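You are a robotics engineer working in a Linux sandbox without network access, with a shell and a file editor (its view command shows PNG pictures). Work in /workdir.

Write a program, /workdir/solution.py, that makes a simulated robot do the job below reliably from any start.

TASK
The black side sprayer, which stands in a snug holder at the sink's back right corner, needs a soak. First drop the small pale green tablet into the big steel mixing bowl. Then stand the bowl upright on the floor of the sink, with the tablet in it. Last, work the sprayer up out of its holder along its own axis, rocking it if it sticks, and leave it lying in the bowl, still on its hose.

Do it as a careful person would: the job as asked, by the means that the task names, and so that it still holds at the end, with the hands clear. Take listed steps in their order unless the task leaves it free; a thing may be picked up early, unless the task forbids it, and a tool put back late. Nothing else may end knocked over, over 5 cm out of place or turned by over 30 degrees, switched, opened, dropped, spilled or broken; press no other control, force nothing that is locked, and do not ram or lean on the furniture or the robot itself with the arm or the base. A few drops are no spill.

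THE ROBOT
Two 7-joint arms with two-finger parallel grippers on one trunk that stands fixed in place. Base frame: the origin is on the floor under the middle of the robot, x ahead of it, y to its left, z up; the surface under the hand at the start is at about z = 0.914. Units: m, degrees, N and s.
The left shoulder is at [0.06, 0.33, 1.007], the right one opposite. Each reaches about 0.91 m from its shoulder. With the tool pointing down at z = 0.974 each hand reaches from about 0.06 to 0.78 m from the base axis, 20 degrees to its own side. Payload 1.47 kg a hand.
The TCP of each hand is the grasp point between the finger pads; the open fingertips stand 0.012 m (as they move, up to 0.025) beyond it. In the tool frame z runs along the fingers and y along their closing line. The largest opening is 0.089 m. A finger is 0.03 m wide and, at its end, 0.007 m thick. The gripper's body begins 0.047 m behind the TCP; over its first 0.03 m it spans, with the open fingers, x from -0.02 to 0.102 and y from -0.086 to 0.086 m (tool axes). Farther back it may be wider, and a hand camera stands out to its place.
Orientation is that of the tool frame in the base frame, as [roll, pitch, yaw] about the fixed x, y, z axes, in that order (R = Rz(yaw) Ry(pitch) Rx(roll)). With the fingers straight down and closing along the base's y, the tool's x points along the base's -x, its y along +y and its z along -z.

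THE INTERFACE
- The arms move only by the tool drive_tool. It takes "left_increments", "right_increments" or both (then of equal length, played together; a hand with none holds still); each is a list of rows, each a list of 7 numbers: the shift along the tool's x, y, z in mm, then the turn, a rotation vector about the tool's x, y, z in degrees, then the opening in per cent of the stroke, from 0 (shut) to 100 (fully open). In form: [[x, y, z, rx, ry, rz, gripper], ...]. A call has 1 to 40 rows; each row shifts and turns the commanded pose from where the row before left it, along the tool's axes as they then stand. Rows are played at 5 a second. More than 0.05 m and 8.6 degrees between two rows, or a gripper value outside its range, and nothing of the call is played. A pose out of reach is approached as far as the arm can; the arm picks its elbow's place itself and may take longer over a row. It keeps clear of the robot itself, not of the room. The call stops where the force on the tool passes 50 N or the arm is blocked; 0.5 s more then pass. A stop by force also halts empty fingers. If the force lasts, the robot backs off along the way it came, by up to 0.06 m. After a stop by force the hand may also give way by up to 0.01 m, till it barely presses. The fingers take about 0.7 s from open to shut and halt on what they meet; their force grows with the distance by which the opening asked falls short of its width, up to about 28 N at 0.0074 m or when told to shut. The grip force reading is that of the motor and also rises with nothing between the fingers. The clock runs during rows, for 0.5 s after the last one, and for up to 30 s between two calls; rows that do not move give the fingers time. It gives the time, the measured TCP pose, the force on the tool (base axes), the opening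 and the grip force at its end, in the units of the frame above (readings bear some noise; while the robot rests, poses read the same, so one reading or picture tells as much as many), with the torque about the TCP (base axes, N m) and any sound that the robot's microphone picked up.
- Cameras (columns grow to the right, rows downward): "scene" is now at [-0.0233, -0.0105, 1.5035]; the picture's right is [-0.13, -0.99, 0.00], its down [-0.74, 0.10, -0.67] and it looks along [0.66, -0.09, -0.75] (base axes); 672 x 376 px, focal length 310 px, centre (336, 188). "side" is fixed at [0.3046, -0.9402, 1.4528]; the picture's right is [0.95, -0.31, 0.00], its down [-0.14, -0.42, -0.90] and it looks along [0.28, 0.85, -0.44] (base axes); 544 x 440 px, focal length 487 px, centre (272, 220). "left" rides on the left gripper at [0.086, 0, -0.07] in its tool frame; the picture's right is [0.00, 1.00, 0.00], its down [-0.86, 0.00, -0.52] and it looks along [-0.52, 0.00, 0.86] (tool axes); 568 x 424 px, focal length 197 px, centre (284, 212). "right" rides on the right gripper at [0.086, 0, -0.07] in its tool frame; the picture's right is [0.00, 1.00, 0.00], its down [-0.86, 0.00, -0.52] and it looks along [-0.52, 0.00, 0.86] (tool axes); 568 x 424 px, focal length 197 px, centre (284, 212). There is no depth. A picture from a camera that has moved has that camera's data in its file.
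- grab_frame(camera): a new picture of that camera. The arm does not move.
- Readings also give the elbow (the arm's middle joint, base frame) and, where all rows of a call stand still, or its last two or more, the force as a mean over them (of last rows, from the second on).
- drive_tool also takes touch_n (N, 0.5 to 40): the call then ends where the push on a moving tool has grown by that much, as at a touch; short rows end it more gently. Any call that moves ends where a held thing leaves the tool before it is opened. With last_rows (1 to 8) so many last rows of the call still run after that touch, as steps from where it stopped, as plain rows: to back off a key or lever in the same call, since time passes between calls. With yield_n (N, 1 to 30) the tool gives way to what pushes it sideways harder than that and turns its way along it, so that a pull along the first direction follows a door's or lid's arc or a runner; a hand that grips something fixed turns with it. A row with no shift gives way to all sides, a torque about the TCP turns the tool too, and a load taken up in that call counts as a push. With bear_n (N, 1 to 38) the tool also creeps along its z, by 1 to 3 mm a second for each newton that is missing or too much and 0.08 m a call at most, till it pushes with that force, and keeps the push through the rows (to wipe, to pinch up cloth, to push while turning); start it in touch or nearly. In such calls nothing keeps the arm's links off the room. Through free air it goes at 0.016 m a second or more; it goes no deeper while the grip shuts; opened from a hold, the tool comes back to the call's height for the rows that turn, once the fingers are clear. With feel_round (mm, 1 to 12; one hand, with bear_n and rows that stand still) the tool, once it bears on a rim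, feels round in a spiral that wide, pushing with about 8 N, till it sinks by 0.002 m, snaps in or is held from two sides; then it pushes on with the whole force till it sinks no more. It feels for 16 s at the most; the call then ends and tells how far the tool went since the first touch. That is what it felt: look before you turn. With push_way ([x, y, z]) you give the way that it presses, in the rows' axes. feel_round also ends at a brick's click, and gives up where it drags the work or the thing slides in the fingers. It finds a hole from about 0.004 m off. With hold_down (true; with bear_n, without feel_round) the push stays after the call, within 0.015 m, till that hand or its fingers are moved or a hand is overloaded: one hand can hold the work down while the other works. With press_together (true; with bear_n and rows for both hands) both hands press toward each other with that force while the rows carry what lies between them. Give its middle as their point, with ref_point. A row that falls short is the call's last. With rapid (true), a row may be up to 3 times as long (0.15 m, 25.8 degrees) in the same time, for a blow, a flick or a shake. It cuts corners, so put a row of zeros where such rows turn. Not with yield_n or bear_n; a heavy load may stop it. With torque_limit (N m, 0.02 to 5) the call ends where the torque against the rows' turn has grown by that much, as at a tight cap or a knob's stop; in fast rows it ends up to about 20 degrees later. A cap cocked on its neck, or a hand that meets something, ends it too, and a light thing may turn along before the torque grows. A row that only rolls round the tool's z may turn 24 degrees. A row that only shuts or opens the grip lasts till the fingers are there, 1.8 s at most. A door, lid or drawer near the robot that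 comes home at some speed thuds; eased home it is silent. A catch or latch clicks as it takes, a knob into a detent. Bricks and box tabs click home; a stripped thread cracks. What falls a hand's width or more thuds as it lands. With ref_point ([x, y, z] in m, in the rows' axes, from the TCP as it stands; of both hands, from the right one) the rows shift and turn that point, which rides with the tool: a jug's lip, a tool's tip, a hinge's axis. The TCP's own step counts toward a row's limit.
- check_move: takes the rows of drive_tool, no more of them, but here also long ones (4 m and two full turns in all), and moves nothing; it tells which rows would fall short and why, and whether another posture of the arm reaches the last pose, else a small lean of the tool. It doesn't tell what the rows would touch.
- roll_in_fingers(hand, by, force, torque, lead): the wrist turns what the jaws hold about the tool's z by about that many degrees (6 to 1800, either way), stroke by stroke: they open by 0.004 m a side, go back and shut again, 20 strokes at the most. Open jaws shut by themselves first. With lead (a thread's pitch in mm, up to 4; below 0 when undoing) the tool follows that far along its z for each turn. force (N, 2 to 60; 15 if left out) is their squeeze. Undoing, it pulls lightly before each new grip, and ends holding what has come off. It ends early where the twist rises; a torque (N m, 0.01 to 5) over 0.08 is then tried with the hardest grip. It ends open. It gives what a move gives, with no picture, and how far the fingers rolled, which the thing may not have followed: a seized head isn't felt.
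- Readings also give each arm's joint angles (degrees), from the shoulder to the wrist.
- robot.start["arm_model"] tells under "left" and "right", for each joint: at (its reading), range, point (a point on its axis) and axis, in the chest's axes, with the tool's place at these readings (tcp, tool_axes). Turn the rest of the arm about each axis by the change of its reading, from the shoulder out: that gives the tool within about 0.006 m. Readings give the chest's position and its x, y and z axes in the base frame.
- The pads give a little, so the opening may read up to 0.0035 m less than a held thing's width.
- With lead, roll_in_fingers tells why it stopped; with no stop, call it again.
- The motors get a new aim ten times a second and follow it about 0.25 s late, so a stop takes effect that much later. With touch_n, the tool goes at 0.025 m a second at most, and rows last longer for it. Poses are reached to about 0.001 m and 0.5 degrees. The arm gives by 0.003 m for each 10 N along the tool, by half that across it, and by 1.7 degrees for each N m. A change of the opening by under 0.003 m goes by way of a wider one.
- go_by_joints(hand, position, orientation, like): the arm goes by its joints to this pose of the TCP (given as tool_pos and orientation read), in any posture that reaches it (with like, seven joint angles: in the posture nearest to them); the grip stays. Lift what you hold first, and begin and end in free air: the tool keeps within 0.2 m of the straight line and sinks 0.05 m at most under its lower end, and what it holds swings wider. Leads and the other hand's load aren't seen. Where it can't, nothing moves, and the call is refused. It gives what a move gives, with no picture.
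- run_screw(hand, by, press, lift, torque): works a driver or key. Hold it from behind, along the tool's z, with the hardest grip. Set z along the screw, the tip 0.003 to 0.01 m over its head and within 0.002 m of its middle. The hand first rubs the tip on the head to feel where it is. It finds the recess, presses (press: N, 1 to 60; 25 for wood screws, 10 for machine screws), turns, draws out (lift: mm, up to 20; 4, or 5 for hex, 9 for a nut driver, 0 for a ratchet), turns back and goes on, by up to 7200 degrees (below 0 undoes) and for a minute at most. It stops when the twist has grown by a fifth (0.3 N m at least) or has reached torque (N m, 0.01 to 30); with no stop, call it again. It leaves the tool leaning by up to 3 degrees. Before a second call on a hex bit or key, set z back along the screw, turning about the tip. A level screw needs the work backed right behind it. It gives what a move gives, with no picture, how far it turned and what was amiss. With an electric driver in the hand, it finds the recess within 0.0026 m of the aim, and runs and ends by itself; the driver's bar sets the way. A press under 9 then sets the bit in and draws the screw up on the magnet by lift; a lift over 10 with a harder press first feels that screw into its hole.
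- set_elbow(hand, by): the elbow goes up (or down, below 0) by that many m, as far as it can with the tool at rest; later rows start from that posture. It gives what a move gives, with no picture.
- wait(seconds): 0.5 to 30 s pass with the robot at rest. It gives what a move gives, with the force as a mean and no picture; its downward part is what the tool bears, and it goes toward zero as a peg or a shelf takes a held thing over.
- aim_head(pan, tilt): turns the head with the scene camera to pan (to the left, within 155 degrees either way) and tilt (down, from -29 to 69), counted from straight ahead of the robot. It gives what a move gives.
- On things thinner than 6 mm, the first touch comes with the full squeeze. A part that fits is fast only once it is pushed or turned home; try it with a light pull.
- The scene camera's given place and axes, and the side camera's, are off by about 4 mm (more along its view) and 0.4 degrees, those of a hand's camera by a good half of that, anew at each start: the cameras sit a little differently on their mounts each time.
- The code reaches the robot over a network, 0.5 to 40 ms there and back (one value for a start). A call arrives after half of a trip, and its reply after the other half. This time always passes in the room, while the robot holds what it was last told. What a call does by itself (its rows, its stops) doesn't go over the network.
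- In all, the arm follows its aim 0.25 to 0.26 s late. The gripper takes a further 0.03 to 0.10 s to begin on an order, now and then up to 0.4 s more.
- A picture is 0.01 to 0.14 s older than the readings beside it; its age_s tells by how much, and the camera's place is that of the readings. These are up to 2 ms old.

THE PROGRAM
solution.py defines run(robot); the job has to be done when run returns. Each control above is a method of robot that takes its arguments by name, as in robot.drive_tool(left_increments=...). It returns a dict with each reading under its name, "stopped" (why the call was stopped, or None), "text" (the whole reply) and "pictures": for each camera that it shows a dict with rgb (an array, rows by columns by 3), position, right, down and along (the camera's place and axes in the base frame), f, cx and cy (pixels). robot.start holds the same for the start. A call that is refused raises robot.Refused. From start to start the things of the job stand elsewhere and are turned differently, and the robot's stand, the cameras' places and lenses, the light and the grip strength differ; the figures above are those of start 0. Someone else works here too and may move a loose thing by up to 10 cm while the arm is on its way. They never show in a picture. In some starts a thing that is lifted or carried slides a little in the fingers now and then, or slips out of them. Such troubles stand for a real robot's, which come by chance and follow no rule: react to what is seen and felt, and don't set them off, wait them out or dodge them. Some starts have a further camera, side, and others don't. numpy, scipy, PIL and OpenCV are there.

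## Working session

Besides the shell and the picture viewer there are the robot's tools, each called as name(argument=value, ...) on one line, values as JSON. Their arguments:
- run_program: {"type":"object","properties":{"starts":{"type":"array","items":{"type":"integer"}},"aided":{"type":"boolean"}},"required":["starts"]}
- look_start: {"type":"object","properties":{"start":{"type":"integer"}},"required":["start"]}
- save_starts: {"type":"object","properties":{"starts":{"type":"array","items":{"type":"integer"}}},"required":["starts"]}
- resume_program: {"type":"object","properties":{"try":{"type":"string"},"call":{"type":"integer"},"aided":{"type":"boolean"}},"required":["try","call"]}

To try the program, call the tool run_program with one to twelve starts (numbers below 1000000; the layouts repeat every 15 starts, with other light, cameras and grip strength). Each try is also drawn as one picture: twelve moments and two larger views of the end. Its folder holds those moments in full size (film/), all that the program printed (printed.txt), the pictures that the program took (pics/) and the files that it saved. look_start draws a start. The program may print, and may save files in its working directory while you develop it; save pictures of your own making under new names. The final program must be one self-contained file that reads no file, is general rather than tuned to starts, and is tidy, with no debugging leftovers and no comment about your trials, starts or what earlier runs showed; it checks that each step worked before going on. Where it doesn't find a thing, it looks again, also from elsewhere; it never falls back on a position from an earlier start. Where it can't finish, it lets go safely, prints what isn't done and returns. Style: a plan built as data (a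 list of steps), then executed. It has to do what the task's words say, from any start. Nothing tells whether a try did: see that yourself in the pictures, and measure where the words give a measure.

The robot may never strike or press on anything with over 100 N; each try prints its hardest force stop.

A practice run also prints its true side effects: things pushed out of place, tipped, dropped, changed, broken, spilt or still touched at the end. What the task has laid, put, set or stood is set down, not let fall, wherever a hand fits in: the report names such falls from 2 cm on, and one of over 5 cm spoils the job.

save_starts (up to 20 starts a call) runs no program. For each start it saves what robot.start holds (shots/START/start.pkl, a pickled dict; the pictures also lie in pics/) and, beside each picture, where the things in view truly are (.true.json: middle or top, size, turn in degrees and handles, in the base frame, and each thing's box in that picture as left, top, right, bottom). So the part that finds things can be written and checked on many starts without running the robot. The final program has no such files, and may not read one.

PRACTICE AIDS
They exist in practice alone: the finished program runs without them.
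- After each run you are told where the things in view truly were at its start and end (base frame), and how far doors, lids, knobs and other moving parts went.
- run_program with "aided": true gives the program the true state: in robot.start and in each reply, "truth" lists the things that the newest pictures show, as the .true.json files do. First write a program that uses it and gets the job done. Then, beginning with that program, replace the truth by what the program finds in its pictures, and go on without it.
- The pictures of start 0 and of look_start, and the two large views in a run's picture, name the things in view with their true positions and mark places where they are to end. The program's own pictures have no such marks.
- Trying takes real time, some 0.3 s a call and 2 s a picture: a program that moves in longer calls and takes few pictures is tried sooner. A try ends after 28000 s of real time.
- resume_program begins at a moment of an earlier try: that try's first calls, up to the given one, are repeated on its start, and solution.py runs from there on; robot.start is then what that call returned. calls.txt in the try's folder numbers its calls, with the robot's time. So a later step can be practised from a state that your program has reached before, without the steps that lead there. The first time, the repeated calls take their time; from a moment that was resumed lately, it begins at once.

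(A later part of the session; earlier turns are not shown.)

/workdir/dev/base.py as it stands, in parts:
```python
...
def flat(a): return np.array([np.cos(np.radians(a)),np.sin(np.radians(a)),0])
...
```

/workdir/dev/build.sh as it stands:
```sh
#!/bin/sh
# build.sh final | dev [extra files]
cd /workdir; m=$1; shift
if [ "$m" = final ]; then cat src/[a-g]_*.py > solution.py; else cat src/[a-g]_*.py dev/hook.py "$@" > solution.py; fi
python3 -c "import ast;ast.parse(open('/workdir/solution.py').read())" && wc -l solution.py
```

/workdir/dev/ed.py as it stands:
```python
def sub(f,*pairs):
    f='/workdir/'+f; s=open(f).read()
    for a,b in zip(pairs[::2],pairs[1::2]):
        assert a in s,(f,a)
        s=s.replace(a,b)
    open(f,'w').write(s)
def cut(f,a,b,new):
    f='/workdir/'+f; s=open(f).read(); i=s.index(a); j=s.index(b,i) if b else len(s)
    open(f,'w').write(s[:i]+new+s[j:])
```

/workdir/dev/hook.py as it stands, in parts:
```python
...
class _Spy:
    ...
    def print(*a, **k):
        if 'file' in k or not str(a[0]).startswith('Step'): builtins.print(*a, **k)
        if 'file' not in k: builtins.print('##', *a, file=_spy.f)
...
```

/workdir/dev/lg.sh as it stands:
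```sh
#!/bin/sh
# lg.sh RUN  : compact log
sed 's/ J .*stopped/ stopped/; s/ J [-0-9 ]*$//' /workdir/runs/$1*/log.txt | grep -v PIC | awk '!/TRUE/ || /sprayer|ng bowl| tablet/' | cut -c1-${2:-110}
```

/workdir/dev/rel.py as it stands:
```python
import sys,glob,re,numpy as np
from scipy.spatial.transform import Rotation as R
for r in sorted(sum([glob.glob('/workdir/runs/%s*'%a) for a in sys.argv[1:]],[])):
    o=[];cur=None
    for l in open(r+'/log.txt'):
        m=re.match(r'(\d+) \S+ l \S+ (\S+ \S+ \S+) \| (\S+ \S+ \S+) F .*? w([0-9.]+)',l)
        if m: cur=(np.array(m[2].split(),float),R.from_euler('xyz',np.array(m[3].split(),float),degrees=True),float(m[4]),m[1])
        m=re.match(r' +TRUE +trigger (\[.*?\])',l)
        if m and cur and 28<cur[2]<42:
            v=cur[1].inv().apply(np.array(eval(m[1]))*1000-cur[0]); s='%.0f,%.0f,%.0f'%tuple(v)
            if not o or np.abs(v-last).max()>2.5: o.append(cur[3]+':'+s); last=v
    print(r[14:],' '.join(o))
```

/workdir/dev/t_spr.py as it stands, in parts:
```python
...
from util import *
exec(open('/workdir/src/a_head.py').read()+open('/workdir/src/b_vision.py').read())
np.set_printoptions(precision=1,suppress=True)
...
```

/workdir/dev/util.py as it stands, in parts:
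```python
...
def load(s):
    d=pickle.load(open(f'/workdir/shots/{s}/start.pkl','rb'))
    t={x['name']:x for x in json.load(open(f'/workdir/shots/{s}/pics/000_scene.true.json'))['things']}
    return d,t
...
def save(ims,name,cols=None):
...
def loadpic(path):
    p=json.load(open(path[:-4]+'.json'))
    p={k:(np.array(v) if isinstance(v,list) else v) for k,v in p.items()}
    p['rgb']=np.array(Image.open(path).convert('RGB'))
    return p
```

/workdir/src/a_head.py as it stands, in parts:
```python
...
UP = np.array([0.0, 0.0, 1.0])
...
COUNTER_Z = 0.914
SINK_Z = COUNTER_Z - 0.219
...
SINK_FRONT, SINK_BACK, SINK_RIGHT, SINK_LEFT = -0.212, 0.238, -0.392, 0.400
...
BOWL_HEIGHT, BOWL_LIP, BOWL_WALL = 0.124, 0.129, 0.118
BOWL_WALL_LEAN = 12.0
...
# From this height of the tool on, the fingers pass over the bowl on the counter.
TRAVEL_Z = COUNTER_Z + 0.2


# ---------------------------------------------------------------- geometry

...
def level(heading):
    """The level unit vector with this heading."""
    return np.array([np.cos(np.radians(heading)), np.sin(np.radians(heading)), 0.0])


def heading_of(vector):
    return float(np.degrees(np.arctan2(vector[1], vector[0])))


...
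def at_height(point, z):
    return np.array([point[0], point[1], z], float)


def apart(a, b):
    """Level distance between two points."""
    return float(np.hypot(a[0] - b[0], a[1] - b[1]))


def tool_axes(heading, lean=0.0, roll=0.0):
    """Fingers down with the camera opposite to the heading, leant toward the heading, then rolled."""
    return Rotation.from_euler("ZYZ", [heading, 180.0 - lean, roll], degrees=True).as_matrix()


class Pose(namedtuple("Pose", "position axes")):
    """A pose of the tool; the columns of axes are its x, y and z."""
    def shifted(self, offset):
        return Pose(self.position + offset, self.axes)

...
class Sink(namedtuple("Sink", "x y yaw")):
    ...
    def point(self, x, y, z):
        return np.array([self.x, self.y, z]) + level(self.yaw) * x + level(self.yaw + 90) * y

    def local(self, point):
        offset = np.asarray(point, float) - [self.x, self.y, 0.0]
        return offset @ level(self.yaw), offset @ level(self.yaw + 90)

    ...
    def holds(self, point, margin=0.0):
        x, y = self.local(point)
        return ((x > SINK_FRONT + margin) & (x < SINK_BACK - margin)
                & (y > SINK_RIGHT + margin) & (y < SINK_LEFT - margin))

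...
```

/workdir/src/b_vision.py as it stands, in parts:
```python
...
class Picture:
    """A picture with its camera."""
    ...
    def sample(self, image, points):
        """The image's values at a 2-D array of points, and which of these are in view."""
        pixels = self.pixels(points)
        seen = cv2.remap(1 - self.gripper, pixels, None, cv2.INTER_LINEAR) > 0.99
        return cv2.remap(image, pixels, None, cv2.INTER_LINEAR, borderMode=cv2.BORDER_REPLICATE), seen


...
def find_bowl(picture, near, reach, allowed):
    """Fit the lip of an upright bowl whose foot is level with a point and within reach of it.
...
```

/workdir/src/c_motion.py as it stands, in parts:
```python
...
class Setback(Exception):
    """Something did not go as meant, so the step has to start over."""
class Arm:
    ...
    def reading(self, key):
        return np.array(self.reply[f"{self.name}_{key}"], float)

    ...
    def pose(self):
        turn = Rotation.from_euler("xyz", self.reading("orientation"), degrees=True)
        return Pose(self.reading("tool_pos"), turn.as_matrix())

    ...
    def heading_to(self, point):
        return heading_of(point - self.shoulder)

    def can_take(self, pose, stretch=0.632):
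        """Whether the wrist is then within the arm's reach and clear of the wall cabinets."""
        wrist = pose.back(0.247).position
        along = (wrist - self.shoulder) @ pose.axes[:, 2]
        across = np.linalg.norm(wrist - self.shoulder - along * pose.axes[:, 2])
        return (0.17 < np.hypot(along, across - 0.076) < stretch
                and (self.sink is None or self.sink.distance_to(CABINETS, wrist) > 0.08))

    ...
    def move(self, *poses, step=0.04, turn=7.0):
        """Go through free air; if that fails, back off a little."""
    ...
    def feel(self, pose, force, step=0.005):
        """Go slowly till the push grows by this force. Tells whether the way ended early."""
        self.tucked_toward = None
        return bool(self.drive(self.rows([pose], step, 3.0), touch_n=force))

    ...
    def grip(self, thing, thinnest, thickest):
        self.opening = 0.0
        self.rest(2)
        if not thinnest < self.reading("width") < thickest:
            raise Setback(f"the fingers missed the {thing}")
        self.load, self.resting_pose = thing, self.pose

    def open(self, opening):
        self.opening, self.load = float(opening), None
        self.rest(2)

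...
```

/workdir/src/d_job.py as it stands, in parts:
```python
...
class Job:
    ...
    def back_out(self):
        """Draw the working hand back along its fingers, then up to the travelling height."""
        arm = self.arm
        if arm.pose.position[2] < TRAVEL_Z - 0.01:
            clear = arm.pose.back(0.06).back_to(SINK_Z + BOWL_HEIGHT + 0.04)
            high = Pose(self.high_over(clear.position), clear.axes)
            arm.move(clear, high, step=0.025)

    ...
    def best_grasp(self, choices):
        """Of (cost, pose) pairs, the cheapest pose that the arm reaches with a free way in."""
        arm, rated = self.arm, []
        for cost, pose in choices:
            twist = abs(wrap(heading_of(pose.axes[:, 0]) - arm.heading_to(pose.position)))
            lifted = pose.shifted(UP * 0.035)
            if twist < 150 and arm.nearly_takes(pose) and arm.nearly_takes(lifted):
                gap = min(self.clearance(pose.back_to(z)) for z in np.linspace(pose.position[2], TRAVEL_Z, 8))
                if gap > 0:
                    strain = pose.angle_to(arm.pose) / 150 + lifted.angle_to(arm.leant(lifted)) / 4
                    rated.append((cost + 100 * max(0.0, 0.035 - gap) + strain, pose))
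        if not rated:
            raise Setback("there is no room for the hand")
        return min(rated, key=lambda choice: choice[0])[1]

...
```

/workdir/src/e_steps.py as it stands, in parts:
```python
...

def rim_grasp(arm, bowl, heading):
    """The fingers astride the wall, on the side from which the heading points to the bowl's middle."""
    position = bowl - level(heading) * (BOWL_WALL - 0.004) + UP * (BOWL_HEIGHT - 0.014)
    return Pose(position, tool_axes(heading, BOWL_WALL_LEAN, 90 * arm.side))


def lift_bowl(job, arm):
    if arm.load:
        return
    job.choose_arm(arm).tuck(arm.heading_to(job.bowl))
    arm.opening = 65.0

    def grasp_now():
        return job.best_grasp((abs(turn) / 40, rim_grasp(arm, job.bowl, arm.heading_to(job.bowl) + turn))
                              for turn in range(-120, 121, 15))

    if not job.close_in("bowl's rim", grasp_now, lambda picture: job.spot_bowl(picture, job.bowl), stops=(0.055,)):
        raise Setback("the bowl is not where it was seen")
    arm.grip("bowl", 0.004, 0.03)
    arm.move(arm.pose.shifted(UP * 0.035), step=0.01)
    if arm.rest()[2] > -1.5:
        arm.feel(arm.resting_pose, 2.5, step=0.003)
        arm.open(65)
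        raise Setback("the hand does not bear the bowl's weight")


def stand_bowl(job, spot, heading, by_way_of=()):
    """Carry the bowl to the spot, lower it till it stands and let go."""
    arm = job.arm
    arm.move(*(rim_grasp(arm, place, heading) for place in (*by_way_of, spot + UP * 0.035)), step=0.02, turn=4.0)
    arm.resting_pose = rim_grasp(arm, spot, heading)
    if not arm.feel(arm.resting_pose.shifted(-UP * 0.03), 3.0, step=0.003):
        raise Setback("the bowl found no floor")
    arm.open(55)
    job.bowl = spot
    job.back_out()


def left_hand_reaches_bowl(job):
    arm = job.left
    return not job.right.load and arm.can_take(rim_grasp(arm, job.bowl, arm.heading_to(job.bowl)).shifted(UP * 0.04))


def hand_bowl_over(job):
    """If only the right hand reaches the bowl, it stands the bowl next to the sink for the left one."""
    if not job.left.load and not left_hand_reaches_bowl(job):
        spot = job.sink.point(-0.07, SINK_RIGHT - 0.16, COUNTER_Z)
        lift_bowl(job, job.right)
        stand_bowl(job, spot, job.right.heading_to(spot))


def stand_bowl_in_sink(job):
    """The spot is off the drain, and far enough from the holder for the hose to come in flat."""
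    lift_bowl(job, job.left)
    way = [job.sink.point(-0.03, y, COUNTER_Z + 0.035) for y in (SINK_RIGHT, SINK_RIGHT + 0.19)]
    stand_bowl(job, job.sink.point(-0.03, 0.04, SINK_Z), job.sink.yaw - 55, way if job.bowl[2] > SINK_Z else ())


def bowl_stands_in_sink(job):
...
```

```bash
cd /workdir && grep -h " [lr] d .* 10[56]. .*w1[3-7]\." runs/01[2-5]*/log.txt | sed 's/.* T \([^ ]*\) \([^ ]*\) .* w\([0-9.]*\) .*/\1 \2 \3/' | awk '{printf "%.2f/%s ", sqrt($1*$1+$2*$2), $3}' | fold -w 200; python3 - <<'E'
exec(open('dev/ed.py').read())
cut('src/e_steps.py','def rim_grasp','def lift_bowl','''def rim_grasp(arm, bowl, heading):
    """The fingers astride the wall, on the side from which the heading points to the bowl's middle."""
    position = bowl - level(heading) * (BOWL_LIP - 0.007) + UP * (BOWL_HEIGHT - 0.024)
    return Pose(position, tool_axes(heading, BOWL_WALL_LEAN, 90 * arm.side))


def bowl_hangs_well(arm):
    """Whether the lip is deep between the pads and the bowl's weight twists the hand."""
    return arm.reading("width") > 0.011 and arm.side * arm.reading("torque") @ arm.pose.axes[:, 0] > 0.2


''')
cut('src/e_steps.py','''    arm.grip("bowl"''',None,'''    arm.grip("bowl", 0.004, 0.03)
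    arm.move(arm.pose.shifted(LIFT), step=0.01)


def carry_bowl(job, way, heading):
    """Carry the bowl just over these places and stand it on the last, or sooner if the hold fails."""
    arm = job.arm
    while way and bowl_hangs_well(arm):
        place, *way = way
        arm.move(rim_grasp(arm, place + LIFT, heading), step=0.02, turn=4.0)
        job.bowl = at_height(place, SINK_Z if job.sink.holds(place) else COUNTER_Z)
        arm.resting_pose = rim_grasp(arm, job.bowl, heading)
    if not arm.feel(arm.resting_pose.shifted(-UP * 0.02), 3.0 if bowl_hangs_well(arm) else 5.0, step=0.003):
        raise Setback("the bowl found no floor")
    arm.open(55)
    job.back_out()
    if way:
        raise Setback("the bowl did not hang well in the fingers")


def left_hand_reaches_bowl(job):
    arm = job.left
    return not job.right.load and arm.can_take(rim_grasp(arm, job.bowl + LIFT, arm.heading_to(job.bowl)))


def hand_bowl_over(job):
    """If only the right hand reaches the bowl, it stands the bowl next to the sink for the left one."""
    if not job.left.load and not left_hand_reaches_bowl(job):
        spot = job.sink.point(-0.07, SINK_RIGHT - 0.16, COUNTER_Z)
        lift_bowl(job, job.right)
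        carry_bowl(job, [spot], job.right.heading_to(spot))


def stand_bowl_in_sink(job):
    """The spot is off the drain, and far enough from the holder for the hose to come in flat."""
    lift_bowl(job, job.left)
    way = [(SINK_RIGHT - 0.08, COUNTER_Z), (SINK_RIGHT + 0.18, COUNTER_Z), (SINK_RIGHT + 0.22, SINK_Z), (0.04, SINK_Z)]
    way = [job.sink.point(-0.025, y, z) for y, z in way]
    carry_bowl(job, way if job.bowl[2] > SINK_Z else way[-1:], job.sink.yaw - 55)


def bowl_stands_in_sink(job):
    """Whether it stands on the sink's floor where the sprayer can be laid into it."""
    x, y = job.sink.local(job.bowl)
    return job.bowl[2] == SINK_Z and job.left.load != "bowl" and x < 0.02 and -0.02 < y < 0.11


''')
sub('src/a_head.py','''TRAVEL_Z = COUNTER_Z + 0.2
''','''TRAVEL_Z = COUNTER_Z + 0.2
# The bowl is carried this far over what it could stand on.
LIFT = UP * 0.028
''')
sub('src/d_job.py','lifted = pose.shifted(UP * 0.035)','lifted = pose.shifted(LIFT)')
E
sh dev/build.sh dev
```

```text
0.45/16.2 0.40/16.2 0.42/16.2 0.46/16.5 0.42/16.5 0.43/16.2 0.42/16.2 0.44/16.2 0.47/16.4 0.42/16.4 0.46/15.7 0.45/15.7 0.45/16.2 0.48/16.2 0.43/16.4 0.41/16.4 0.44/16.1 0.45/16.1 0.47/16.6 0.41/16.6 
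0.41/16.3 0.44/16.3 0.42/16.3 0.45/16.8 0.40/16.8 0.43/16.5 0.43/16.5 0.41/13.7 0.41/13.7 0.46/13.7 0.40/15.7 0.42/15.7 0.40/14.9 0.43/14.9 0.45/14.1 0.46/14.1 0.45/13.6 0.46/13.6 0.46/16.2 0.45/16.2 
0.41/15.7 0.44/15.7 0.43/16.2 0.41/15.7 0.41/15.7 0.46/15.5 0.41/15.5 0.42/15.8 0.45/15.8 0.42/15.8 0.48/16.0 0.45/16.0 0.43/16.2 0.42/16.2 0.42/16.7 0.43/16.3 0.47/16.3 0.44/16.0 0.45/16.0 0.40/14.8 
0.46/14.8 0.45/13.9 0.41/13.9 0.46/16.5 0.43/16.5 0.46/16.5 0.45/16.5 0.44/16.5 0.43/15.8 0.45/15.8 1042 solution.py
```

run_program(starts=[61,71,78,79,80,81,83,84], aided=true)

```text
start 61: the program ran to its end; ended at 184 s after 102 calls; force stops 0; side effects: none; picture: runs/024_start61/film.png
truly, at the start (base frame, m): dishwasher tablet middle [0.369, -0.507, 0.921], turned 42.0 degrees; steel mixing bowl middle [0.555, -0.159, 0.976], turned -41.0 degrees; sink top [0.49, 0.45, 0.695], turned -90.0 degrees; side sprayer middle [0.767, 0.139, 0.999], turned -90.0 degrees; sprayer trigger middle [0.731, 0.131, 1.032], slid to -0.0 (shut 0.0, open 0.005); arrow card middle [0.735, -0.138, 1.402], turned 180.0 degrees
truly, at the end (base frame, m): dishwasher tablet middle [0.5, 0.498, 0.706], turned 115.0 degrees; steel mixing bowl middle [0.472, 0.489, 0.757], turned -47.0 degrees; sink top [0.49, 0.45, 0.695], turned -90.0 degrees; side sprayer middle [0.488, 0.453, 0.758], turned 59.0 degrees; sponge middle [0.385, -0.74, 0.93]
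truly, parts that move: sprayer trigger slides from 0 (shut) to 5 (open) mm: -0 at the start, -0 to -0 on the way, -0 at the end; tap lever turns from 0 (shut) to 56 (open) degrees: 0 at the start, 0 to 0 on the way, 0 at the end; tap temperature dial turns from 0 (shut) to 75 (open) degrees: 0 at the start, 0 to 0 on the way, 0 at the end; right sink door turns from 0 (shut) to 120 (open) degrees: 0 at the start, 0 to 0 on the way, 0 at the end; soap pump slides from 0 (shut) to 14 (open) mm: -0 at the start, -0 to -0 on the way, -0 at the end
The sprayer lies in the bowl in the sink, with the tablet.

start 71: the program ran to its end; ended at 214 s after 114 calls; force stops 0; side effects: none; picture: runs/024_start71/film.png
truly, at the start (base frame, m): dishwasher tablet middle [0.604, -0.566, 0.921], turned 164.0 degrees; steel mixing bowl middle [0.752, -0.236, 0.976], turned -131.0 degrees; sink top [0.64, 0.4, 0.695], turned -90.0 degrees; side sprayer middle [0.917, 0.089, 0.999], turned -90.0 degrees
truly, at the end (base frame, m): dishwasher tablet middle [0.642, 0.42, 0.706], turned -167.0 degrees; steel mixing bowl middle [0.613, 0.419, 0.757], turned -126.0 degrees; sink top [0.64, 0.4, 0.695], turned -90.0 degrees; side sprayer middle [0.627, 0.393, 0.757], turned 65.0 degrees
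truly, parts that move: sprayer trigger slides from 0 (shut) to 5 (open) mm: -0 at the start, -0 to -0 on the way, -0 at the end; dishwasher start button slides from 0 (shut) to 3 (open) mm: -0 at the start, -0 to -0 on the way, -0 at the end; tap lever turns from 0 (shut) to 56 (open) degrees: 0 at the start, 0 to 0 on the way, 0 at the end; tap temperature dial turns from 0 (shut) to 75 (open) degrees: 0 at the start, 0 to 0 on the way, 0 at the end; right sink door turns from 0 (shut) to 120 (open) degrees: 0 at the start, 0 to 0 on the way, 0 at the end; soap pump slides from 0 (shut) to 14 (open) mm: -0 at the start, -0 to -0 on the way, -0 at the end
The sprayer lies in the bowl in the sink, with the tablet.

start 78: the program ran to its end; ended at 323 s after 217 calls; force stops 0; side effects: none; picture: runs/024_start78/film.png
truly, at the start (base frame, m): dishwasher tablet middle [0.292, -0.349, 0.921], turned 48.0 degrees; steel mixing bowl middle [0.558, -0.216, 0.976], turned -8.0 degrees; sink top [0.49, 0.55, 0.695], turned -90.0 degrees; side sprayer middle [0.768, 0.239, 0.999], turned -90.0 degrees
truly, at the end (base frame, m): dishwasher tablet middle [0.578, -0.212, 0.925], turned 106.0 degrees; steel mixing bowl middle [0.558, -0.216, 0.976], turned -8.0 degrees; sink top [0.49, 0.55, 0.695], turned -90.0 degrees; side sprayer middle [0.768, 0.239, 0.999], turned -90.0 degrees; sponge middle [0.385, -0.64, 0.93]
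truly, parts that move: sprayer trigger slides from 0 (shut) to 5 (open) mm: -0 at the start, -0 to -0 on the way, -0 at the end
Setback: the hand could not get round the bowl's rim
Setback: the hand could not get round the bowl's rim
Setback: the hand could not get round the bowl's rim
Setback: the hand could not get round the bowl's rim
Setback: the hand could not get round the bowl's rim
Not done: stand the bowl in the sink; lay the sprayer in the bowl

start 79: the program ran to its end; ended at 205 s after 112 calls; force stops 0; side effects: none; picture: runs/024_start79/film.png
truly, at the start (base frame, m): dishwasher tablet middle [0.391, -0.514, 0.921], turned 120.0 degrees; steel mixing bowl middle [0.605, -0.297, 0.976], turned -100.0 degrees; sink top [0.64, 0.5, 0.695], turned -90.0 degrees; side sprayer middle [0.918, 0.189, 0.999], turned -90.0 degrees
truly, at the end (base frame, m): dishwasher tablet middle [0.643, 0.539, 0.706], turned -163.0 degrees; steel mixing bowl middle [0.619, 0.533, 0.757], turned -87.0 degrees; sink top [0.64, 0.5, 0.695], turned -90.0 degrees; side sprayer middle [0.626, 0.512, 0.755], turned 61.0 degrees
truly, parts that move: cloth drawer slides from 0 (shut) to 380 (open) mm: 0 at the start, 0 to 0 on the way, 0 at the end; tap lever turns from 0 (shut) to 56 (open) degrees: 0 at the start, 0 to 0 on the way, 0 at the end; tap temperature dial turns from 0 (shut) to 75 (open) degrees: 0 at the start, 0 to 0 on the way, 0 at the end; right sink door turns from 0 (shut) to 120 (open) degrees: 0 at the start, 0 to 0 on the way, 0 at the end; soap pump slides from 0 (shut) to 14 (open) mm: -0 at the start, -0 to -0 on the way, -0 at the end; sprayer trigger slides from 0 (shut) to 5 (open) mm: -0 at the start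, -0 to -0 on the way, -0 at the end
The sprayer lies in the bowl in the sink, with the tablet.

start 80: the program ran to its end; ended at 240 s after 123 calls; force stops 0; side effects: none; picture: runs/024_start80/film.png
truly, at the start (base frame, m): dishwasher tablet middle [0.477, -0.645, 0.921], turned 20.0 degrees; steel mixing bowl middle [0.62, -0.125, 0.976], turned -178.0 degrees; sink top [0.64, 0.4, 0.695], turned -90.0 degrees; side sprayer middle [0.917, 0.089, 0.999], turned -90.0 degrees
truly, at the end (base frame, m): dishwasher tablet middle [0.642, 0.414, 0.706], turned 111.0 degrees; steel mixing bowl middle [0.613, 0.433, 0.757], turned 178.0 degrees; sink top [0.64, 0.4, 0.695], turned -90.0 degrees; side sprayer middle [0.624, 0.404, 0.757], turned 61.0 degrees
truly, parts that move: sprayer trigger slides from 0 (shut) to 5 (open) mm: -0 at the start, -0 to -0 on the way, -0 at the end; cloth drawer slides from 0 (shut) to 380 (open) mm: 0 at the start, 0 to 0 on the way, 0 at the end; tap lever turns from 0 (shut) to 56 (open) degrees: 0 at the start, 0 to 0 on the way, 0 at the end; tap temperature dial turns from 0 (shut) to 75 (open) degrees: 0 at the start, 0 to 0 on the way, 0 at the end; right sink door turns from 0 (shut) to 120 (open) degrees: 0 at the start, 0 to 0 on the way, 0 at the end; soap pump slides from 0 (shut) to 14 (open) mm: -0 at the start, -0 to -0 on the way, -0 at the end
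Setback: the bowl did not hang well in the fingers
The sprayer lies in the bowl in the sink, with the tablet.

start 81: the program ran to its end; ended at 209 s after 115 calls; force stops 0; side effects: none; picture: runs/024_start81/film.png
truly, at the start (base frame, m): dishwasher tablet middle [0.415, -0.583, 0.921], turned -49.0 degrees; steel mixing bowl middle [0.722, -0.254, 0.976], turned -36.0 degrees; sink top [0.64, 0.45, 0.695], turned -90.0 degrees; side sprayer middle [0.917, 0.139, 0.999], turned -90.0 degrees
truly, at the end (base frame, m): dishwasher tablet middle [0.631, 0.487, 0.706], turned 14.0 degrees; steel mixing bowl middle [0.61, 0.489, 0.757], turned -39.0 degrees; sink top [0.64, 0.45, 0.695], turned -90.0 degrees; side sprayer middle [0.623, 0.462, 0.757], turned 61.0 degrees
truly, parts that move: sprayer trigger slides from 0 (shut) to 5 (open) mm: -0 at the start, -0 to -0 on the way, -0 at the end; cloth drawer slides from 0 (shut) to 380 (open) mm: 0 at the start, 0 to 0 on the way, 0 at the end; dishwasher power button slides from 0 (shut) to 3 (open) mm: -0 at the start, -0 to -0 on the way, -0 at the end; tap lever turns from 0 (shut) to 56 (open) degrees: 0 at the start, 0 to 0 on the way, 0 at the end; tap temperature dial turns from 0 (shut) to 75 (open) degrees: 0 at the start, 0 to 0 on the way, 0 at the end; right sink door turns from 0 (shut) to 120 (open) degrees: 0 at the start, 0 to 0 on the way, 0 at the end; soap pump slides from 0 (shut) to 14 (open) mm: -0 at the start, -0 to -0 on the way, -0 at the end
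The sprayer lies in the bowl in the sink, with the tablet.

start 83: the program ran to its end; ended at 187 s after 102 calls; force stops 0; side effects: none; picture: runs/024_start83/film.png
truly, at the start (base frame, m): dishwasher tablet middle [0.513, -0.635, 0.921], turned 174.0 degrees; steel mixing bowl middle [0.51, -0.141, 0.976], turned -4.0 degrees; sink top [0.59, 0.4, 0.695], turned -90.0 degrees; side sprayer middle [0.867, 0.089, 0.999], turned -90.0 degrees
truly, at the end (base frame, m): dishwasher tablet middle [0.587, 0.45, 0.706], turned -163.0 degrees; steel mixing bowl middle [0.568, 0.445, 0.757], turned -10.0 degrees; sink top [0.59, 0.4, 0.695], turned -90.0 degrees; side sprayer middle [0.579, 0.417, 0.757], turned 60.0 degrees
truly, parts that move: sprayer trigger slides from 0 (shut) to 5 (open) mm: -0 at the start, -0 to -0 on the way, -0 at the end; tap lever turns from 0 (shut) to 56 (open) degrees: 0 at the start, 0 to 0 on the way, 0 at the end; tap temperature dial turns from 0 (shut) to 75 (open) degrees: 0 at the start, 0 to 0 on the way, 0 at the end; right sink door turns from 0 (shut) to 120 (open) degrees: 0 at the start, 0 to 0 on the way, 0 at the end; soap pump slides from 0 (shut) to 14 (open) mm: -0 at the start, -0 to -0 on the way, -0 at the end
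The sprayer lies in the bowl in the sink, with the tablet.

start 84: the program ran to its end; ended at 209 s after 113 calls; force stops 0; side effects: none; picture: runs/024_start84/film.png
truly, at the start (base frame, m): dishwasher tablet middle [0.379, -0.392, 0.921], turned -157.0 degrees; steel mixing bowl middle [0.632, -0.31, 0.976], turned -13.0 degrees; sink top [0.59, 0.45, 0.695], turned -90.0 degrees; side sprayer middle [0.867, 0.139, 0.999], turned -90.0 degrees
truly, at the end (base frame, m): dishwasher tablet middle [0.588, 0.489, 0.706], turned -171.0 degrees; steel mixing bowl middle [0.567, 0.488, 0.757], turned -4.0 degrees; sink top [0.59, 0.45, 0.695], turned -90.0 degrees; side sprayer middle [0.579, 0.461, 0.757], turned 60.0 degrees; sponge middle [0.485, -0.74, 0.93]
truly, parts that move: sprayer trigger slides from 0 (shut) to 5 (open) mm: -0 at the start, -0 to -0 on the way, -0 at the end; tap lever turns from 0 (shut) to 56 (open) degrees: 0 at the start, 0 to 0 on the way, 0 at the end; tap temperature dial turns from 0 (shut) to 75 (open) degrees: 0 at the start, 0 to 0 on the way, 0 at the end; right sink door turns from 0 (shut) to 120 (open) degrees: 0 at the start, 0 to 0 on the way, 0 at the end; soap pump slides from 0 (shut) to 14 (open) mm: -0 at the start, -0 to -0 on the way, -0 at the end
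The sprayer lies in the bowl in the sink, with the tablet.
```

```bash
cd /workdir && python3 dev/sm.py 024; python3 dev/trouble.py 024; python3 dev/rel.py 024
```

```text
024_start61 spr r 0.039 z 0.758 yaw 59.0 tilt 119; bowl tilt 0 | link 0.075 cab pt 17 call 39 | Fmax 7 | leant 0 | setbacks 0 | sounds 0
024_start71 spr r 0.030 z 0.757 yaw 65.0 tilt 117; bowl tilt 0 | link 0.079 cab pt 17 call 31 | Fmax 7 | leant 0 | setbacks 0 | sounds 0
024_start78 spr r 0.501 z 0.999 yaw -90.0 tilt 0; bowl tilt 0 | link 0.073 cab pt 17 call 179 | Fmax 2 | leant 0 | setbacks 5 | sounds 0
024_start79 spr r 0.022 z 0.755 yaw 61.0 tilt 116; bowl tilt 0 | link 0.133 cab pt 17 call 39 | Fmax 8 | leant 0 | setbacks 0 | sounds 0
024_start80 spr r 0.031 z 0.757 yaw 61.0 tilt 117; bowl tilt 0 | link 0.089 cab pt 17 call 41 | Fmax 9 | leant 0 | setbacks 1 | sounds 0
024_start81 spr r 0.030 z 0.757 yaw 61.0 tilt 118; bowl tilt 0 | link 0.085 cab pt 17 call 33 | Fmax 6 | leant 0 | setbacks 0 | sounds 0
024_start83 spr r 0.030 z 0.757 yaw 60.0 tilt 117; bowl tilt 0 | link 0.138 counter pt 11 call 56 | Fmax 5 | leant 0 | setbacks 0 | sounds 0
024_start84 spr r 0.030 z 0.757 yaw 60.0 tilt 117; bowl tilt 0 | link 0.078 cab pt 17 call 39 | Fmax 5 | leant 0 | setbacks 0 | sounds 0
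024_start61 ng bowl slid 5 @52
024_start71 ng bowl slid 15 @63; ng bowl slid 12 @64; ng bowl slid 7 @67; sprayer slid 3 @93; sprayer slid 3 @99
024_start79 tablet slid 3 @30
024_start80 ng bowl moved 65 @10; ng bowl moved 31 @12; tablet slid 4 @33; ng bowl slid 17 @53; ng bowl slid 29 @54
024_start81 sprayer slid 4 @93
024_start61 73:-34,-0,-26 80:-27,-0,-28 90:-30,-1,-25
024_start71 86:-32,-0,-25 93:-24,3,-27 102:-28,3,-25
024_start78 
024_start79 86:-32,-0,-26 94:-30,0,-29 103:-29,1,-26
024_start80 95:-33,-0,-27
024_start81 86:-33,-0,-25 93:-28,-0,-28 102:-31,-0,-25 108:-34,1,-24
024_start83 75:-31,0,-30
024_start84 88:-32,0,-29 93:-29,-1,-31 97:-28,2,-30 102:-31,1,-28
```

```bash
cd /workdir && grep -v "TRUE\|PIC" runs/024_start78/log.txt | sed -n '/stand the bowl/,+12p' | head -12 | cut -c1-220; for r in 80; do sh dev/lg.sh 024_start$r 100 | sed -n '/^51 /,/^76 /p' | grep -v "tablet\|sprayer"; echo; done;  sh dev/lg.sh 024_start71 100 | sed -n '/^61 /,/^69 /p' | grep -v "tablet\|sprayer"
```

```text
## Step: stand the bowl in the sink
41 67.5 r g 342 -266 1250 | 180 -0 13 F -0.4 -0.8 0.1 T 0.00 -0.04 0.02 w48.9 J 12 -25 0 93 0 112 -0
42 69.4 r g 250 -549 1249 | 180 0 -49 F 0.9 -1.2 -0.3 T -0.05 0.01 0.01 w48.9 J -47 -24 -1 92 -0 112 1
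43 71.9 l g 254 115 1249 | -180 0 -48 F 0.1 -0.7 0.8 T 0.03 -0.01 0.01 w88.7 J 46 -24 1 92 0 112 -0
44 75.7 l d 460 -110 1114 | 168 0 42 F 0.3 0.3 0.7 T -0.04 -0.04 0.00 w58.2 J 41 14 8 78 -2 76 91
    find_bowl [ 0.563 -0.205  0.914] 0.57
46 78.5 l dt 470 -108 1070 | 168 0 43 F 0.0 0.1 -0.6 T 0.00 -0.03 0.01 w58.2 J 40 14 8 86 -2 68 91
    find_bowl [ 0.567 -0.207  0.914] 0.40
48 80.4 l d 465 -102 1112 | 168 0 43 F 0.8 -0.1 1.1 T 0.01 0.01 0.03 w58.2 J 40 13 8 80 -2 74 91
49 81.8 l d 464 -100 1115 | 168 0 44 F -0.2 0.4 0.1 T -0.01 0.00 -0.03 w58.2 J 40 14 8 79 -2 76 92
    find_bowl [ 0.559 -0.213  0.914] 0.60
51 84.5 l dt 469 -114 1069 | 168 -0 43 F 0.4 0.2 1.1 T -0.01 -0.01 -0.01 w58.2 J 40 15 8 85 -3 68 92
51 86.5 l d 607 -104 1014 | 168 0 51 F 0.0 -0.7 0.8 T 0.07 -0.06 -0.06 w13.9
      TRUE ng bowl [0.705, -0.178, 0.977] yaw -170.0 tilt 1 [0.912, 1.042]
52 89.0 l d 607 -105 1042 | 168 0 51 F 0.2 0.2 -2.9 T 0.24 0.32 0.01 w13.9
      TRUE ng bowl [0.705, -0.178, 1.004] yaw -169.0 tilt 1 [0.939, 1.069]
53 92.2 l d 554 21 1040 | 168 0 35 F 0.2 -0.9 -0.1 T 0.35 0.24 0.02 w13.7
      TRUE ng bowl [0.63, -0.079, 0.985] yaw 175.0 tilt 0 [0.922, 1.049]
54 96.9 l d 548 284 1039 | 167 0 36 F 1.3 -0.7 -4.4 T 0.31 0.27 -0.01 w6.6
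      TRUE ng bowl [0.617, 0.194, 0.96] yaw 176.0 tilt 9 [0.87, 1.05]
55 105.4 l dt 550 281 920 | 167 0 36 F -0.2 0.4 -3.6 T 0.33 0.25 -0.01 w6.6
      TRUE ng bowl [0.618, 0.191, 0.841] yaw 176.0 tilt 9 [0.75, 0.931]
56 111.9 l dt 549 280 841 | 167 -0 35 F -0.4 -0.2 -1.9 T 0.09 0.09 -0.05 w6.6 stopped in row 30 (lef
      TRUE ng bowl [0.618, 0.189, 0.763] yaw 176.0 tilt 8 [0.676, 0.85]
57 113.2 l d 549 280 840 | 168 -0 36 F -1.3 0.8 0.0 T 0.02 0.05 0.02 w49.2
      TRUE ng bowl [0.613, 0.196, 0.758] yaw 176.0 tilt 1 [0.693, 0.823]
58 116.6 l d 544 292 1114 | 168 -0 36 F 0.5 -0.4 0.0 T -0.04 -0.01 -0.02 w49.2
      TRUE ng bowl [0.613, 0.197, 0.757] yaw 176.0 tilt 0 [0.695, 0.82]
## Setback: the bowl did not hang well in the fingers
## Step: find the sink and the bowl
59 118.1 l g 349 307 1249 | 180 -0 -4 F 0.4 0.1 -0.2 T 0.04 -0.01 -0.01 w49.2
60 119.8 l g 250 549 1249 | -180 0 49 F -0.3 1.1 0.0 T -0.01 0.01 -0.02 w49.2
    find_bowl [0.399 0.069 0.914] 0.39
    find_bowl [0.62  0.191 0.695] 0.56
63 123.8 l g 342 261 1249 | 180 0 -14 F 0.0 -0.3 -0.4 T 0.01 -0.02 -0.04 w49.2
64 126.8 l d 556 192 1115 | -180 -13 -16 F 0.1 0.0 0.4 T -0.01 0.03 0.01 w49.2
    find_bowl [0.61  0.197 0.695] 0.64
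## Step: stand the bowl in the sink
66 128.6 l g 339 252 1249 | -180 -0 -16 F -0.9 -0.1 0.1 T 0.01 0.00 0.01 w49.2
67 129.3 l g 342 262 1250 | -180 0 -14 F 0.6 -0.5 0.0 T 0.01 0.01 0.00 w49.2
68 132.6 l d 512 358 1114 | 168 -0 32 F -0.1 -0.1 -0.6 T -0.02 0.01 0.02 w58.2
    find_bowl [0.612 0.195 0.695] 0.73
70 141.4 l dt 533 324 922 | 168 -0 32 F 0.2 0.3 0.3 T 0.02 -0.02 0.03 w58.2
71 144.9 l dt 542 311 850 | 168 -0 32 F -0.1 -0.2 0.1 T 0.00 0.00 -0.02 w58.2
    find_bowl [0.612 0.197 0.695] 0.54
73 148.1 l dt 548 303 794 | 168 0 32 F -0.6 0.6 0.8 T 0.00 -0.03 0.01 w58.2
74 149.4 l d 548 303 795 | 168 0 32 F 0.7 0.4 0.1 T -0.07 -0.08 0.11 w14.7
      TRUE ng bowl [0.609, 0.197, 0.757] yaw 174.0 tilt 0 [0.695, 0.82]
75 151.1 l d 549 303 823 | 168 0 32 F 0.4 0.8 -3.2 T 0.40 0.20 -0.02 w14.7
      TRUE ng bowl [0.608, 0.197, 0.784] yaw 173.0 tilt 1 [0.72, 0.849]
76 154.6 l d 548 532 822 | 168 -0 35 F 0.0 0.3 -3.7 T 0.35 0.23 -0.03 w14.7

61 109.2 l dt 480 -83 1013 | 168 -0 45 F -0.7 0.2 0.0 T 0.02 0.01 0.01 w57.9
62 110.5 l d 480 -83 1013 | 168 -0 46 F -0.2 1.0 -0.7 T -0.04 -0.05 0.08 w14.6
      TRUE ng bowl [0.57, -0.163, 0.977] yaw -116.0 tilt 0 [0.913, 1.04]
63 112.4 l d 479 -82 1040 | 168 0 45 F -0.2 0.5 -4.0 T 0.28 0.34 0.01 w16.8
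      TRUE ng bowl [0.566, -0.16, 0.989] yaw -116.0 tilt 6 [0.911, 1.068]
64 115.5 l d 545 12 1042 | 168 -0 35 F -0.1 1.1 0.5 T 0.32 0.24 0.01 w14.0
      TRUE ng bowl [0.615, -0.09, 0.997] yaw -126.0 tilt 5 [0.92, 1.074]
65 120.3 l d 547 273 1040 | 167 0 35 F -0.8 -1.2 -3.4 T 0.38 0.26 0.01 w14.0
      TRUE ng bowl [0.618, 0.17, 0.993] yaw -126.0 tilt 5 [0.918, 1.068]
66 123.9 l d 546 313 824 | 168 -0 35 F 0.6 -0.4 -3.4 T 0.38 0.24 0.04 w14.0
      TRUE ng bowl [0.616, 0.21, 0.775] yaw -126.0 tilt 4 [0.701, 0.85]
67 127.2 l d 546 526 823 | 168 -0 35 F 0.1 0.5 -4.3 T 0.38 0.21 -0.04 w14.0
      TRUE ng bowl [0.617, 0.422, 0.767] yaw -126.0 tilt 5 [0.691, 0.843]
68 128.7 l dt 545 525 815 | 168 -0 35 F 0.7 0.2 -3.0 T 0.31 0.13 0.03 w13.6 stopped in row 5 (left h
      TRUE ng bowl [0.617, 0.422, 0.761] yaw -126.0 tilt 5 [0.686, 0.835]
69 130.1 l d 545 525 815 | 168 0 35 F 1.2 0.0 1.5 T 0.00 -0.01 -0.02 w49.4
```

```bash
cd /workdir && for r in 61 79 81 83 84; do grep -A1 -h " l d .* 10[34]. .*w1[3-7]\." runs/024_start$r/log.txt | grep " l d" | sed 's/ J .*//' | cut -c1-100; echo; done; python3 - <<'E'
import sys,glob; sys.path.insert(0,'/workdir/dev')
from util import *
fs=sorted(glob.glob('/workdir/runs/024_start78/pics/*_left.png')); print(fs[:4])
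save([np.array(Image.open(f).convert('RGB')) for f in fs[1:3]],'v.png',2)
E
```

```text
50 83.0 l d 472 -64 1042 | 168 -0 46 F 0.5 0.6 -3.4 T 0.28 0.31 0.00 w13.3
51 85.7 l d 399 77 1041 | 168 0 35 F -0.1 0.5 -3.6 T 0.36 0.27 -0.02 w13.3
52 89.6 l d 402 339 1042 | 168 -0 35 F 0.2 0.5 -3.3 T 0.35 0.27 -0.04 w13.3

63 109.5 l d 474 17 1043 | 168 0 53 F 0.8 -1.3 -2.7 T 0.25 0.37 0.01 w16.4
64 112.4 l d 544 123 1042 | 168 -0 35 F 0.2 -1.0 -3.2 T 0.39 0.25 0.01 w16.4
65 116.1 l d 545 383 1041 | 168 0 35 F -0.8 -0.8 -3.3 T 0.32 0.26 0.00 w15.8

63 110.1 l d 473 -29 1042 | 168 0 49 F -0.5 0.2 -3.3 T 0.28 0.35 0.00 w15.8
64 112.6 l d 540 78 1042 | 168 -0 35 F 0.0 0.2 -4.5 T 0.38 0.22 -0.01 w15.8
65 116.3 l d 540 338 1042 | 168 0 35 F -0.3 -0.3 -4.1 T 0.36 0.25 0.01 w15.8

50 86.9 l d 427 -51 1042 | 168 0 44 F -0.8 -0.2 -3.2 T 0.30 0.32 -0.01 w15.4
51 89.2 l d 495 33 1042 | 168 -0 35 F -0.3 0.3 -3.1 T 0.33 0.30 0.00 w15.4
52 93.0 l d 496 294 1041 | 168 0 35 F 0.3 -1.2 -3.8 T 0.37 0.22 -0.03 w15.4

63 110.8 l d 436 -23 1041 | 168 0 46 F 0.6 1.5 -3.9 T 0.25 0.33 -0.03 w15.5
64 113.2 l d 498 77 1042 | 168 -0 36 F 0.2 0.8 -3.9 T 0.38 0.23 -0.01 w15.5
65 117.1 l d 503 338 1043 | 168 -0 35 F -0.6 -0.5 -3.1 T 0.36 0.26 0.01 w15.5

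['/workdir/runs/024_start78/pics/000_left.png', '/workdir/runs/024_start78/pics/056_left.png', '/workdir/runs/024_start78/pics/058_left.png', '/workdir/runs/024_start78/pics/062_left.png']
```

View /workdir/v.png

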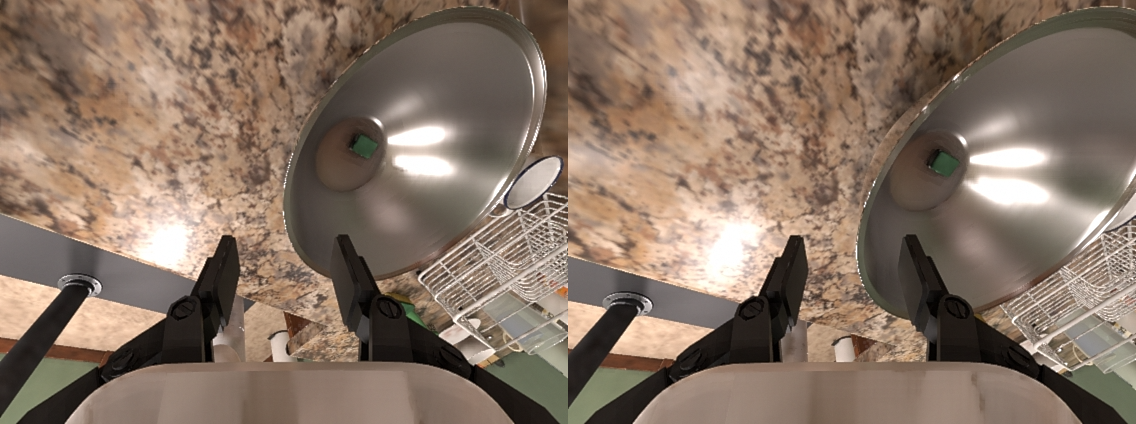

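```bash
cd /workdir && cat >> dev/util.py <<'E'
def run_pics(r):
    """(path, truth dict, next log line) for each picture grabbed in a run"""
    import glob,re
    fs=[f for f in sorted(glob.glob(r+'/pics/*.png')) if '/000_' not in f]; T={}; out=[]; L=open(r+'/log.txt').read().split('\n'); k=0
    for i,l in enumerate(L):
        m=re.match(r' +TRUE +(tablet|ng bowl|sprayer) (\[.*?\]) yaw (\S+) tilt (\S+)',l)
        if m: T[m[1]]=(np.array(eval(m[2])),float(m[3].replace('None','nan')),float(m[4].replace('None','nan')))
        if ' PIC ' in l:
            if k<len(fs): out.append((fs[k],dict(T),L[i+1].strip()))
            k+=1
    return out if k==len(fs) else []
E
cat > dev/t_bowl2.py <<'E'
import sys,glob,re,time; sys.path.insert(0,'/workdir/dev')
from util import *
exec(open('/workdir/src/a_head.py').read()+open('/workdir/src/b_vision.py').read())
R=[]
for r in sorted(glob.glob('/workdir/runs/01[345]*')+glob.glob('/workdir/runs/024*')):
    P=run_pics(r)
    if not P: print('skip',r)
    for f,T,nx in P[:30]:
        if 'scene' in f or not nx.startswith('find_bowl'): continue
        p=Picture(loadpic(f),True); b=T['ng bowl'][0]; b=at_height(b,COUNTER_Z if b[2]>0.9 else SINK_Z)
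        fits=[find_bowl(p,b+UP*dz,0.03,lambda g:True) for dz in (0,-0.004,0.004,-0.008,0.008)]
        row=[p.position[2]-b[2]-BOWL_HEIGHT]
        for k in (1,3,5):
            pl,sc=max(fits[:k],key=lambda x:x[1]); row+=[apart(pl,b)*1e3,sc]
        R.append(row+[(0,-4,4,-8,8)[np.argmax([x[1] for x in fits])]])
R=np.array(R); np.set_printoptions(precision=2,suppress=True)
for lo,hi in ((0,0.12),(0.12,0.16),(0.16,0.25),(0.25,1)):
    m=R[(R[:,0]>lo)&(R[:,0]<=hi)]; print(lo,hi,len(m),'err mean',m[:,1:7:2].mean(0),'max',m[:,1:7:2].max(0),'score mean',m[:,2:7:2].mean(0),'min',m[:,2:7:2].min(0),'dz',m[:,7].mean())
E
python3 dev/t_bowl2.py
```

```text
0 0.12 45 err mean [7.18 5.2  5.33] max [20.   12.17 12.17] score mean [0.58 0.62 0.63] min [0.4  0.47 0.53] dz -2.933333333333333
0.12 0.16 98 err mean [5.04 5.82 6.02] max [13.42 14.56 14.56] score mean [0.62 0.64 0.65] min [0.44 0.49 0.5 ] dz -3.795918367346939
0.16 0.25 87 err mean [3.61 3.71 3.98] max [10.  10.2 12. ] score mean [0.7  0.71 0.71] min [0.5  0.52 0.54] dz -1.5632183908045978
0.25 1 58 err mean [2.85 2.82 3.17] max [5.66 6.32 7.21] score mean [0.65 0.66 0.66] min [0.41 0.41 0.41] dz 0.06896551724137931
```

```bash
cd /workdir && cat > dev/t_bowl3.py <<'E'
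import sys,glob,re,time; sys.path.insert(0,'/workdir/dev')
from util import *
exec(open('/workdir/src/a_head.py').read()+open('/workdir/src/b_vision.py').read())
hs=np.arange(0.108,0.131,0.002); rs=np.arange(0.112,0.135,0.002); A=0;n=0
an=np.radians(np.arange(0,360,2.)); U=np.stack([np.cos(an),np.sin(an),0*an],1); D=[]
for r in sorted(glob.glob('/workdir/runs/01[345]*')+glob.glob('/workdir/runs/024*')):
    for f,T,nx in run_pics(r)[:24]:
        if 'scene' in f or not nx.startswith('find_bowl'): continue
        p=Picture(loadpic(f),True); b=T['ng bowl'][0]; b=at_height(b,COUNTER_Z if b[2]>0.9 else SINK_Z); D.append((f,b))
        if p.position[2]-b[2]>0.36: continue
        S=np.zeros((len(hs),len(rs)))
        for i,h in enumerate(hs):
            a,s1=p.sample(p.shade,b+UP*h+U*(rs[:,None,None]-0.0015)); c,s2=p.sample(p.shade,b+UP*h+U*(rs[:,None,None]+0.0015))
            d=np.linalg.norm(a-c,axis=2); S[i]=(d/(d+0.2)*s1*s2).sum(1)/(s1*s2).sum(1)
        A=A+S;n+=1
pickle.dump(D,open('/workdir/dev/bowlset.pkl','wb'))
print(n,'   ',(rs*1000).round()); 
for h,row in zip(hs,A/n): print('%.3f'%h,(row*100).round().astype(int))
E
python3 dev/t_bowl3.py
```

```text
223     [112. 114. 116. 118. 120. 122. 124. 126. 128. 130. 132. 134.]
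0.108 [11 12 13 14 16 18 22 27 32 36 39 43]
0.110 [11 12 13 14 16 20 24 30 36 39 43 46]
0.112 [12 12 13 15 18 22 27 34 40 43 46 47]
0.114 [12 12 13 15 20 25 31 40 43 47 48 48]
0.116 [12 13 14 16 22 29 37 43 47 49 50 48]
0.118 [13 13 15 19 26 36 42 46 49 50 49 48]
0.120 [14 15 18 23 31 42 45 46 50 51 51 48]
0.122 [15 17 21 27 37 45 46 48 51 53 50 47]
0.124 [17 20 25 33 42 46 47 50 53 53 49 45]
0.126 [20 24 30 39 43 46 49 51 54 51 46 40]
0.128 [23 28 35 42 44 48 51 51 50 47 42 38]
0.130 [26 32 40 43 46 48 50 49 47 44 40 37]
```

```bash
cd /workdir && cat > dev/t_bowl2.py <<'E'
import sys,glob,re,time; sys.path.insert(0,'/workdir/dev')
from util import *
exec(open('/workdir/src/a_head.py').read()+open('/workdir/src/b_vision.py').read())
R=[]
for f,b in pickle.load(open('/workdir/dev/bowlset.pkl','rb')):
    p=Picture(loadpic(f),True); pl,sc=find_bowl(p,b,0.04,lambda g:True); rad=level(heading_of(p.axes[0])); rad*=np.sign(rad@(b-p.position))
    R.append([p.position[2]-b[2]-BOWL_HEIGHT,apart(pl,b)*1e3,(pl-b)@rad*1e3,sc])
    if R[-1][1]>11 or sc<0.47: print(f[14:],np.round(R[-1],2))
R=np.array(R); np.set_printoptions(precision=2,suppress=True)
for lo,hi in ((0,0.12),(0.12,0.16),(0.16,0.25),(0.25,1)):
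    m=R[(R[:,0]>lo)&(R[:,0]<=hi)]; print(lo,hi,len(m),'mean',m[:,1:].mean(0),'max',m[:,1:].max(0),'min',m[:,1:].min(0))
E
python3 dev/t_bowl2.py
```

```text
013_start10/pics/014_right.png [ 0.15 12.    4.02  0.57]
013_start10/pics/039_right.png [ 0.14 12.   -3.93  0.6 ]
013_start5/pics/014_right.png [0.15 4.   3.73 0.44]
013_start5/pics/041_right.png [ 0.14 12.65 -7.77  0.51]
014_start60/pics/123_left.png [ 0.38  4.47 -0.76  0.41]
024_start78/pics/058_left.png [ 0.1  18.87 -4.88  0.41]
024_start78/pics/064_left.png [ 0.1  17.2  -3.53  0.42]
024_start78/pics/070_left.png [ 0.1  11.31 -0.37  0.42]
024_start78/pics/076_left.png [ 0.1  17.2  -3.53  0.44]
024_start78/pics/082_left.png [ 0.1  11.31 -0.36  0.41]
0 0.12 42 mean [6.48 0.77 0.59] max [18.87  7.18  0.75] min [ 0.   -5.94  0.41]
0.12 0.16 95 mean [ 4.91 -0.42  0.62] max [12.65  8.11  0.79] min [ 0.   -8.22  0.44]
0.16 0.25 86 mean [ 3.61 -0.5   0.7 ] max [10.    8.47  0.81] min [ 0.   -5.15  0.5 ]
0.25 1 54 mean [ 2.79 -0.29  0.66] max [5.66 3.89 0.8 ] min [ 0.   -4.44  0.41]
```

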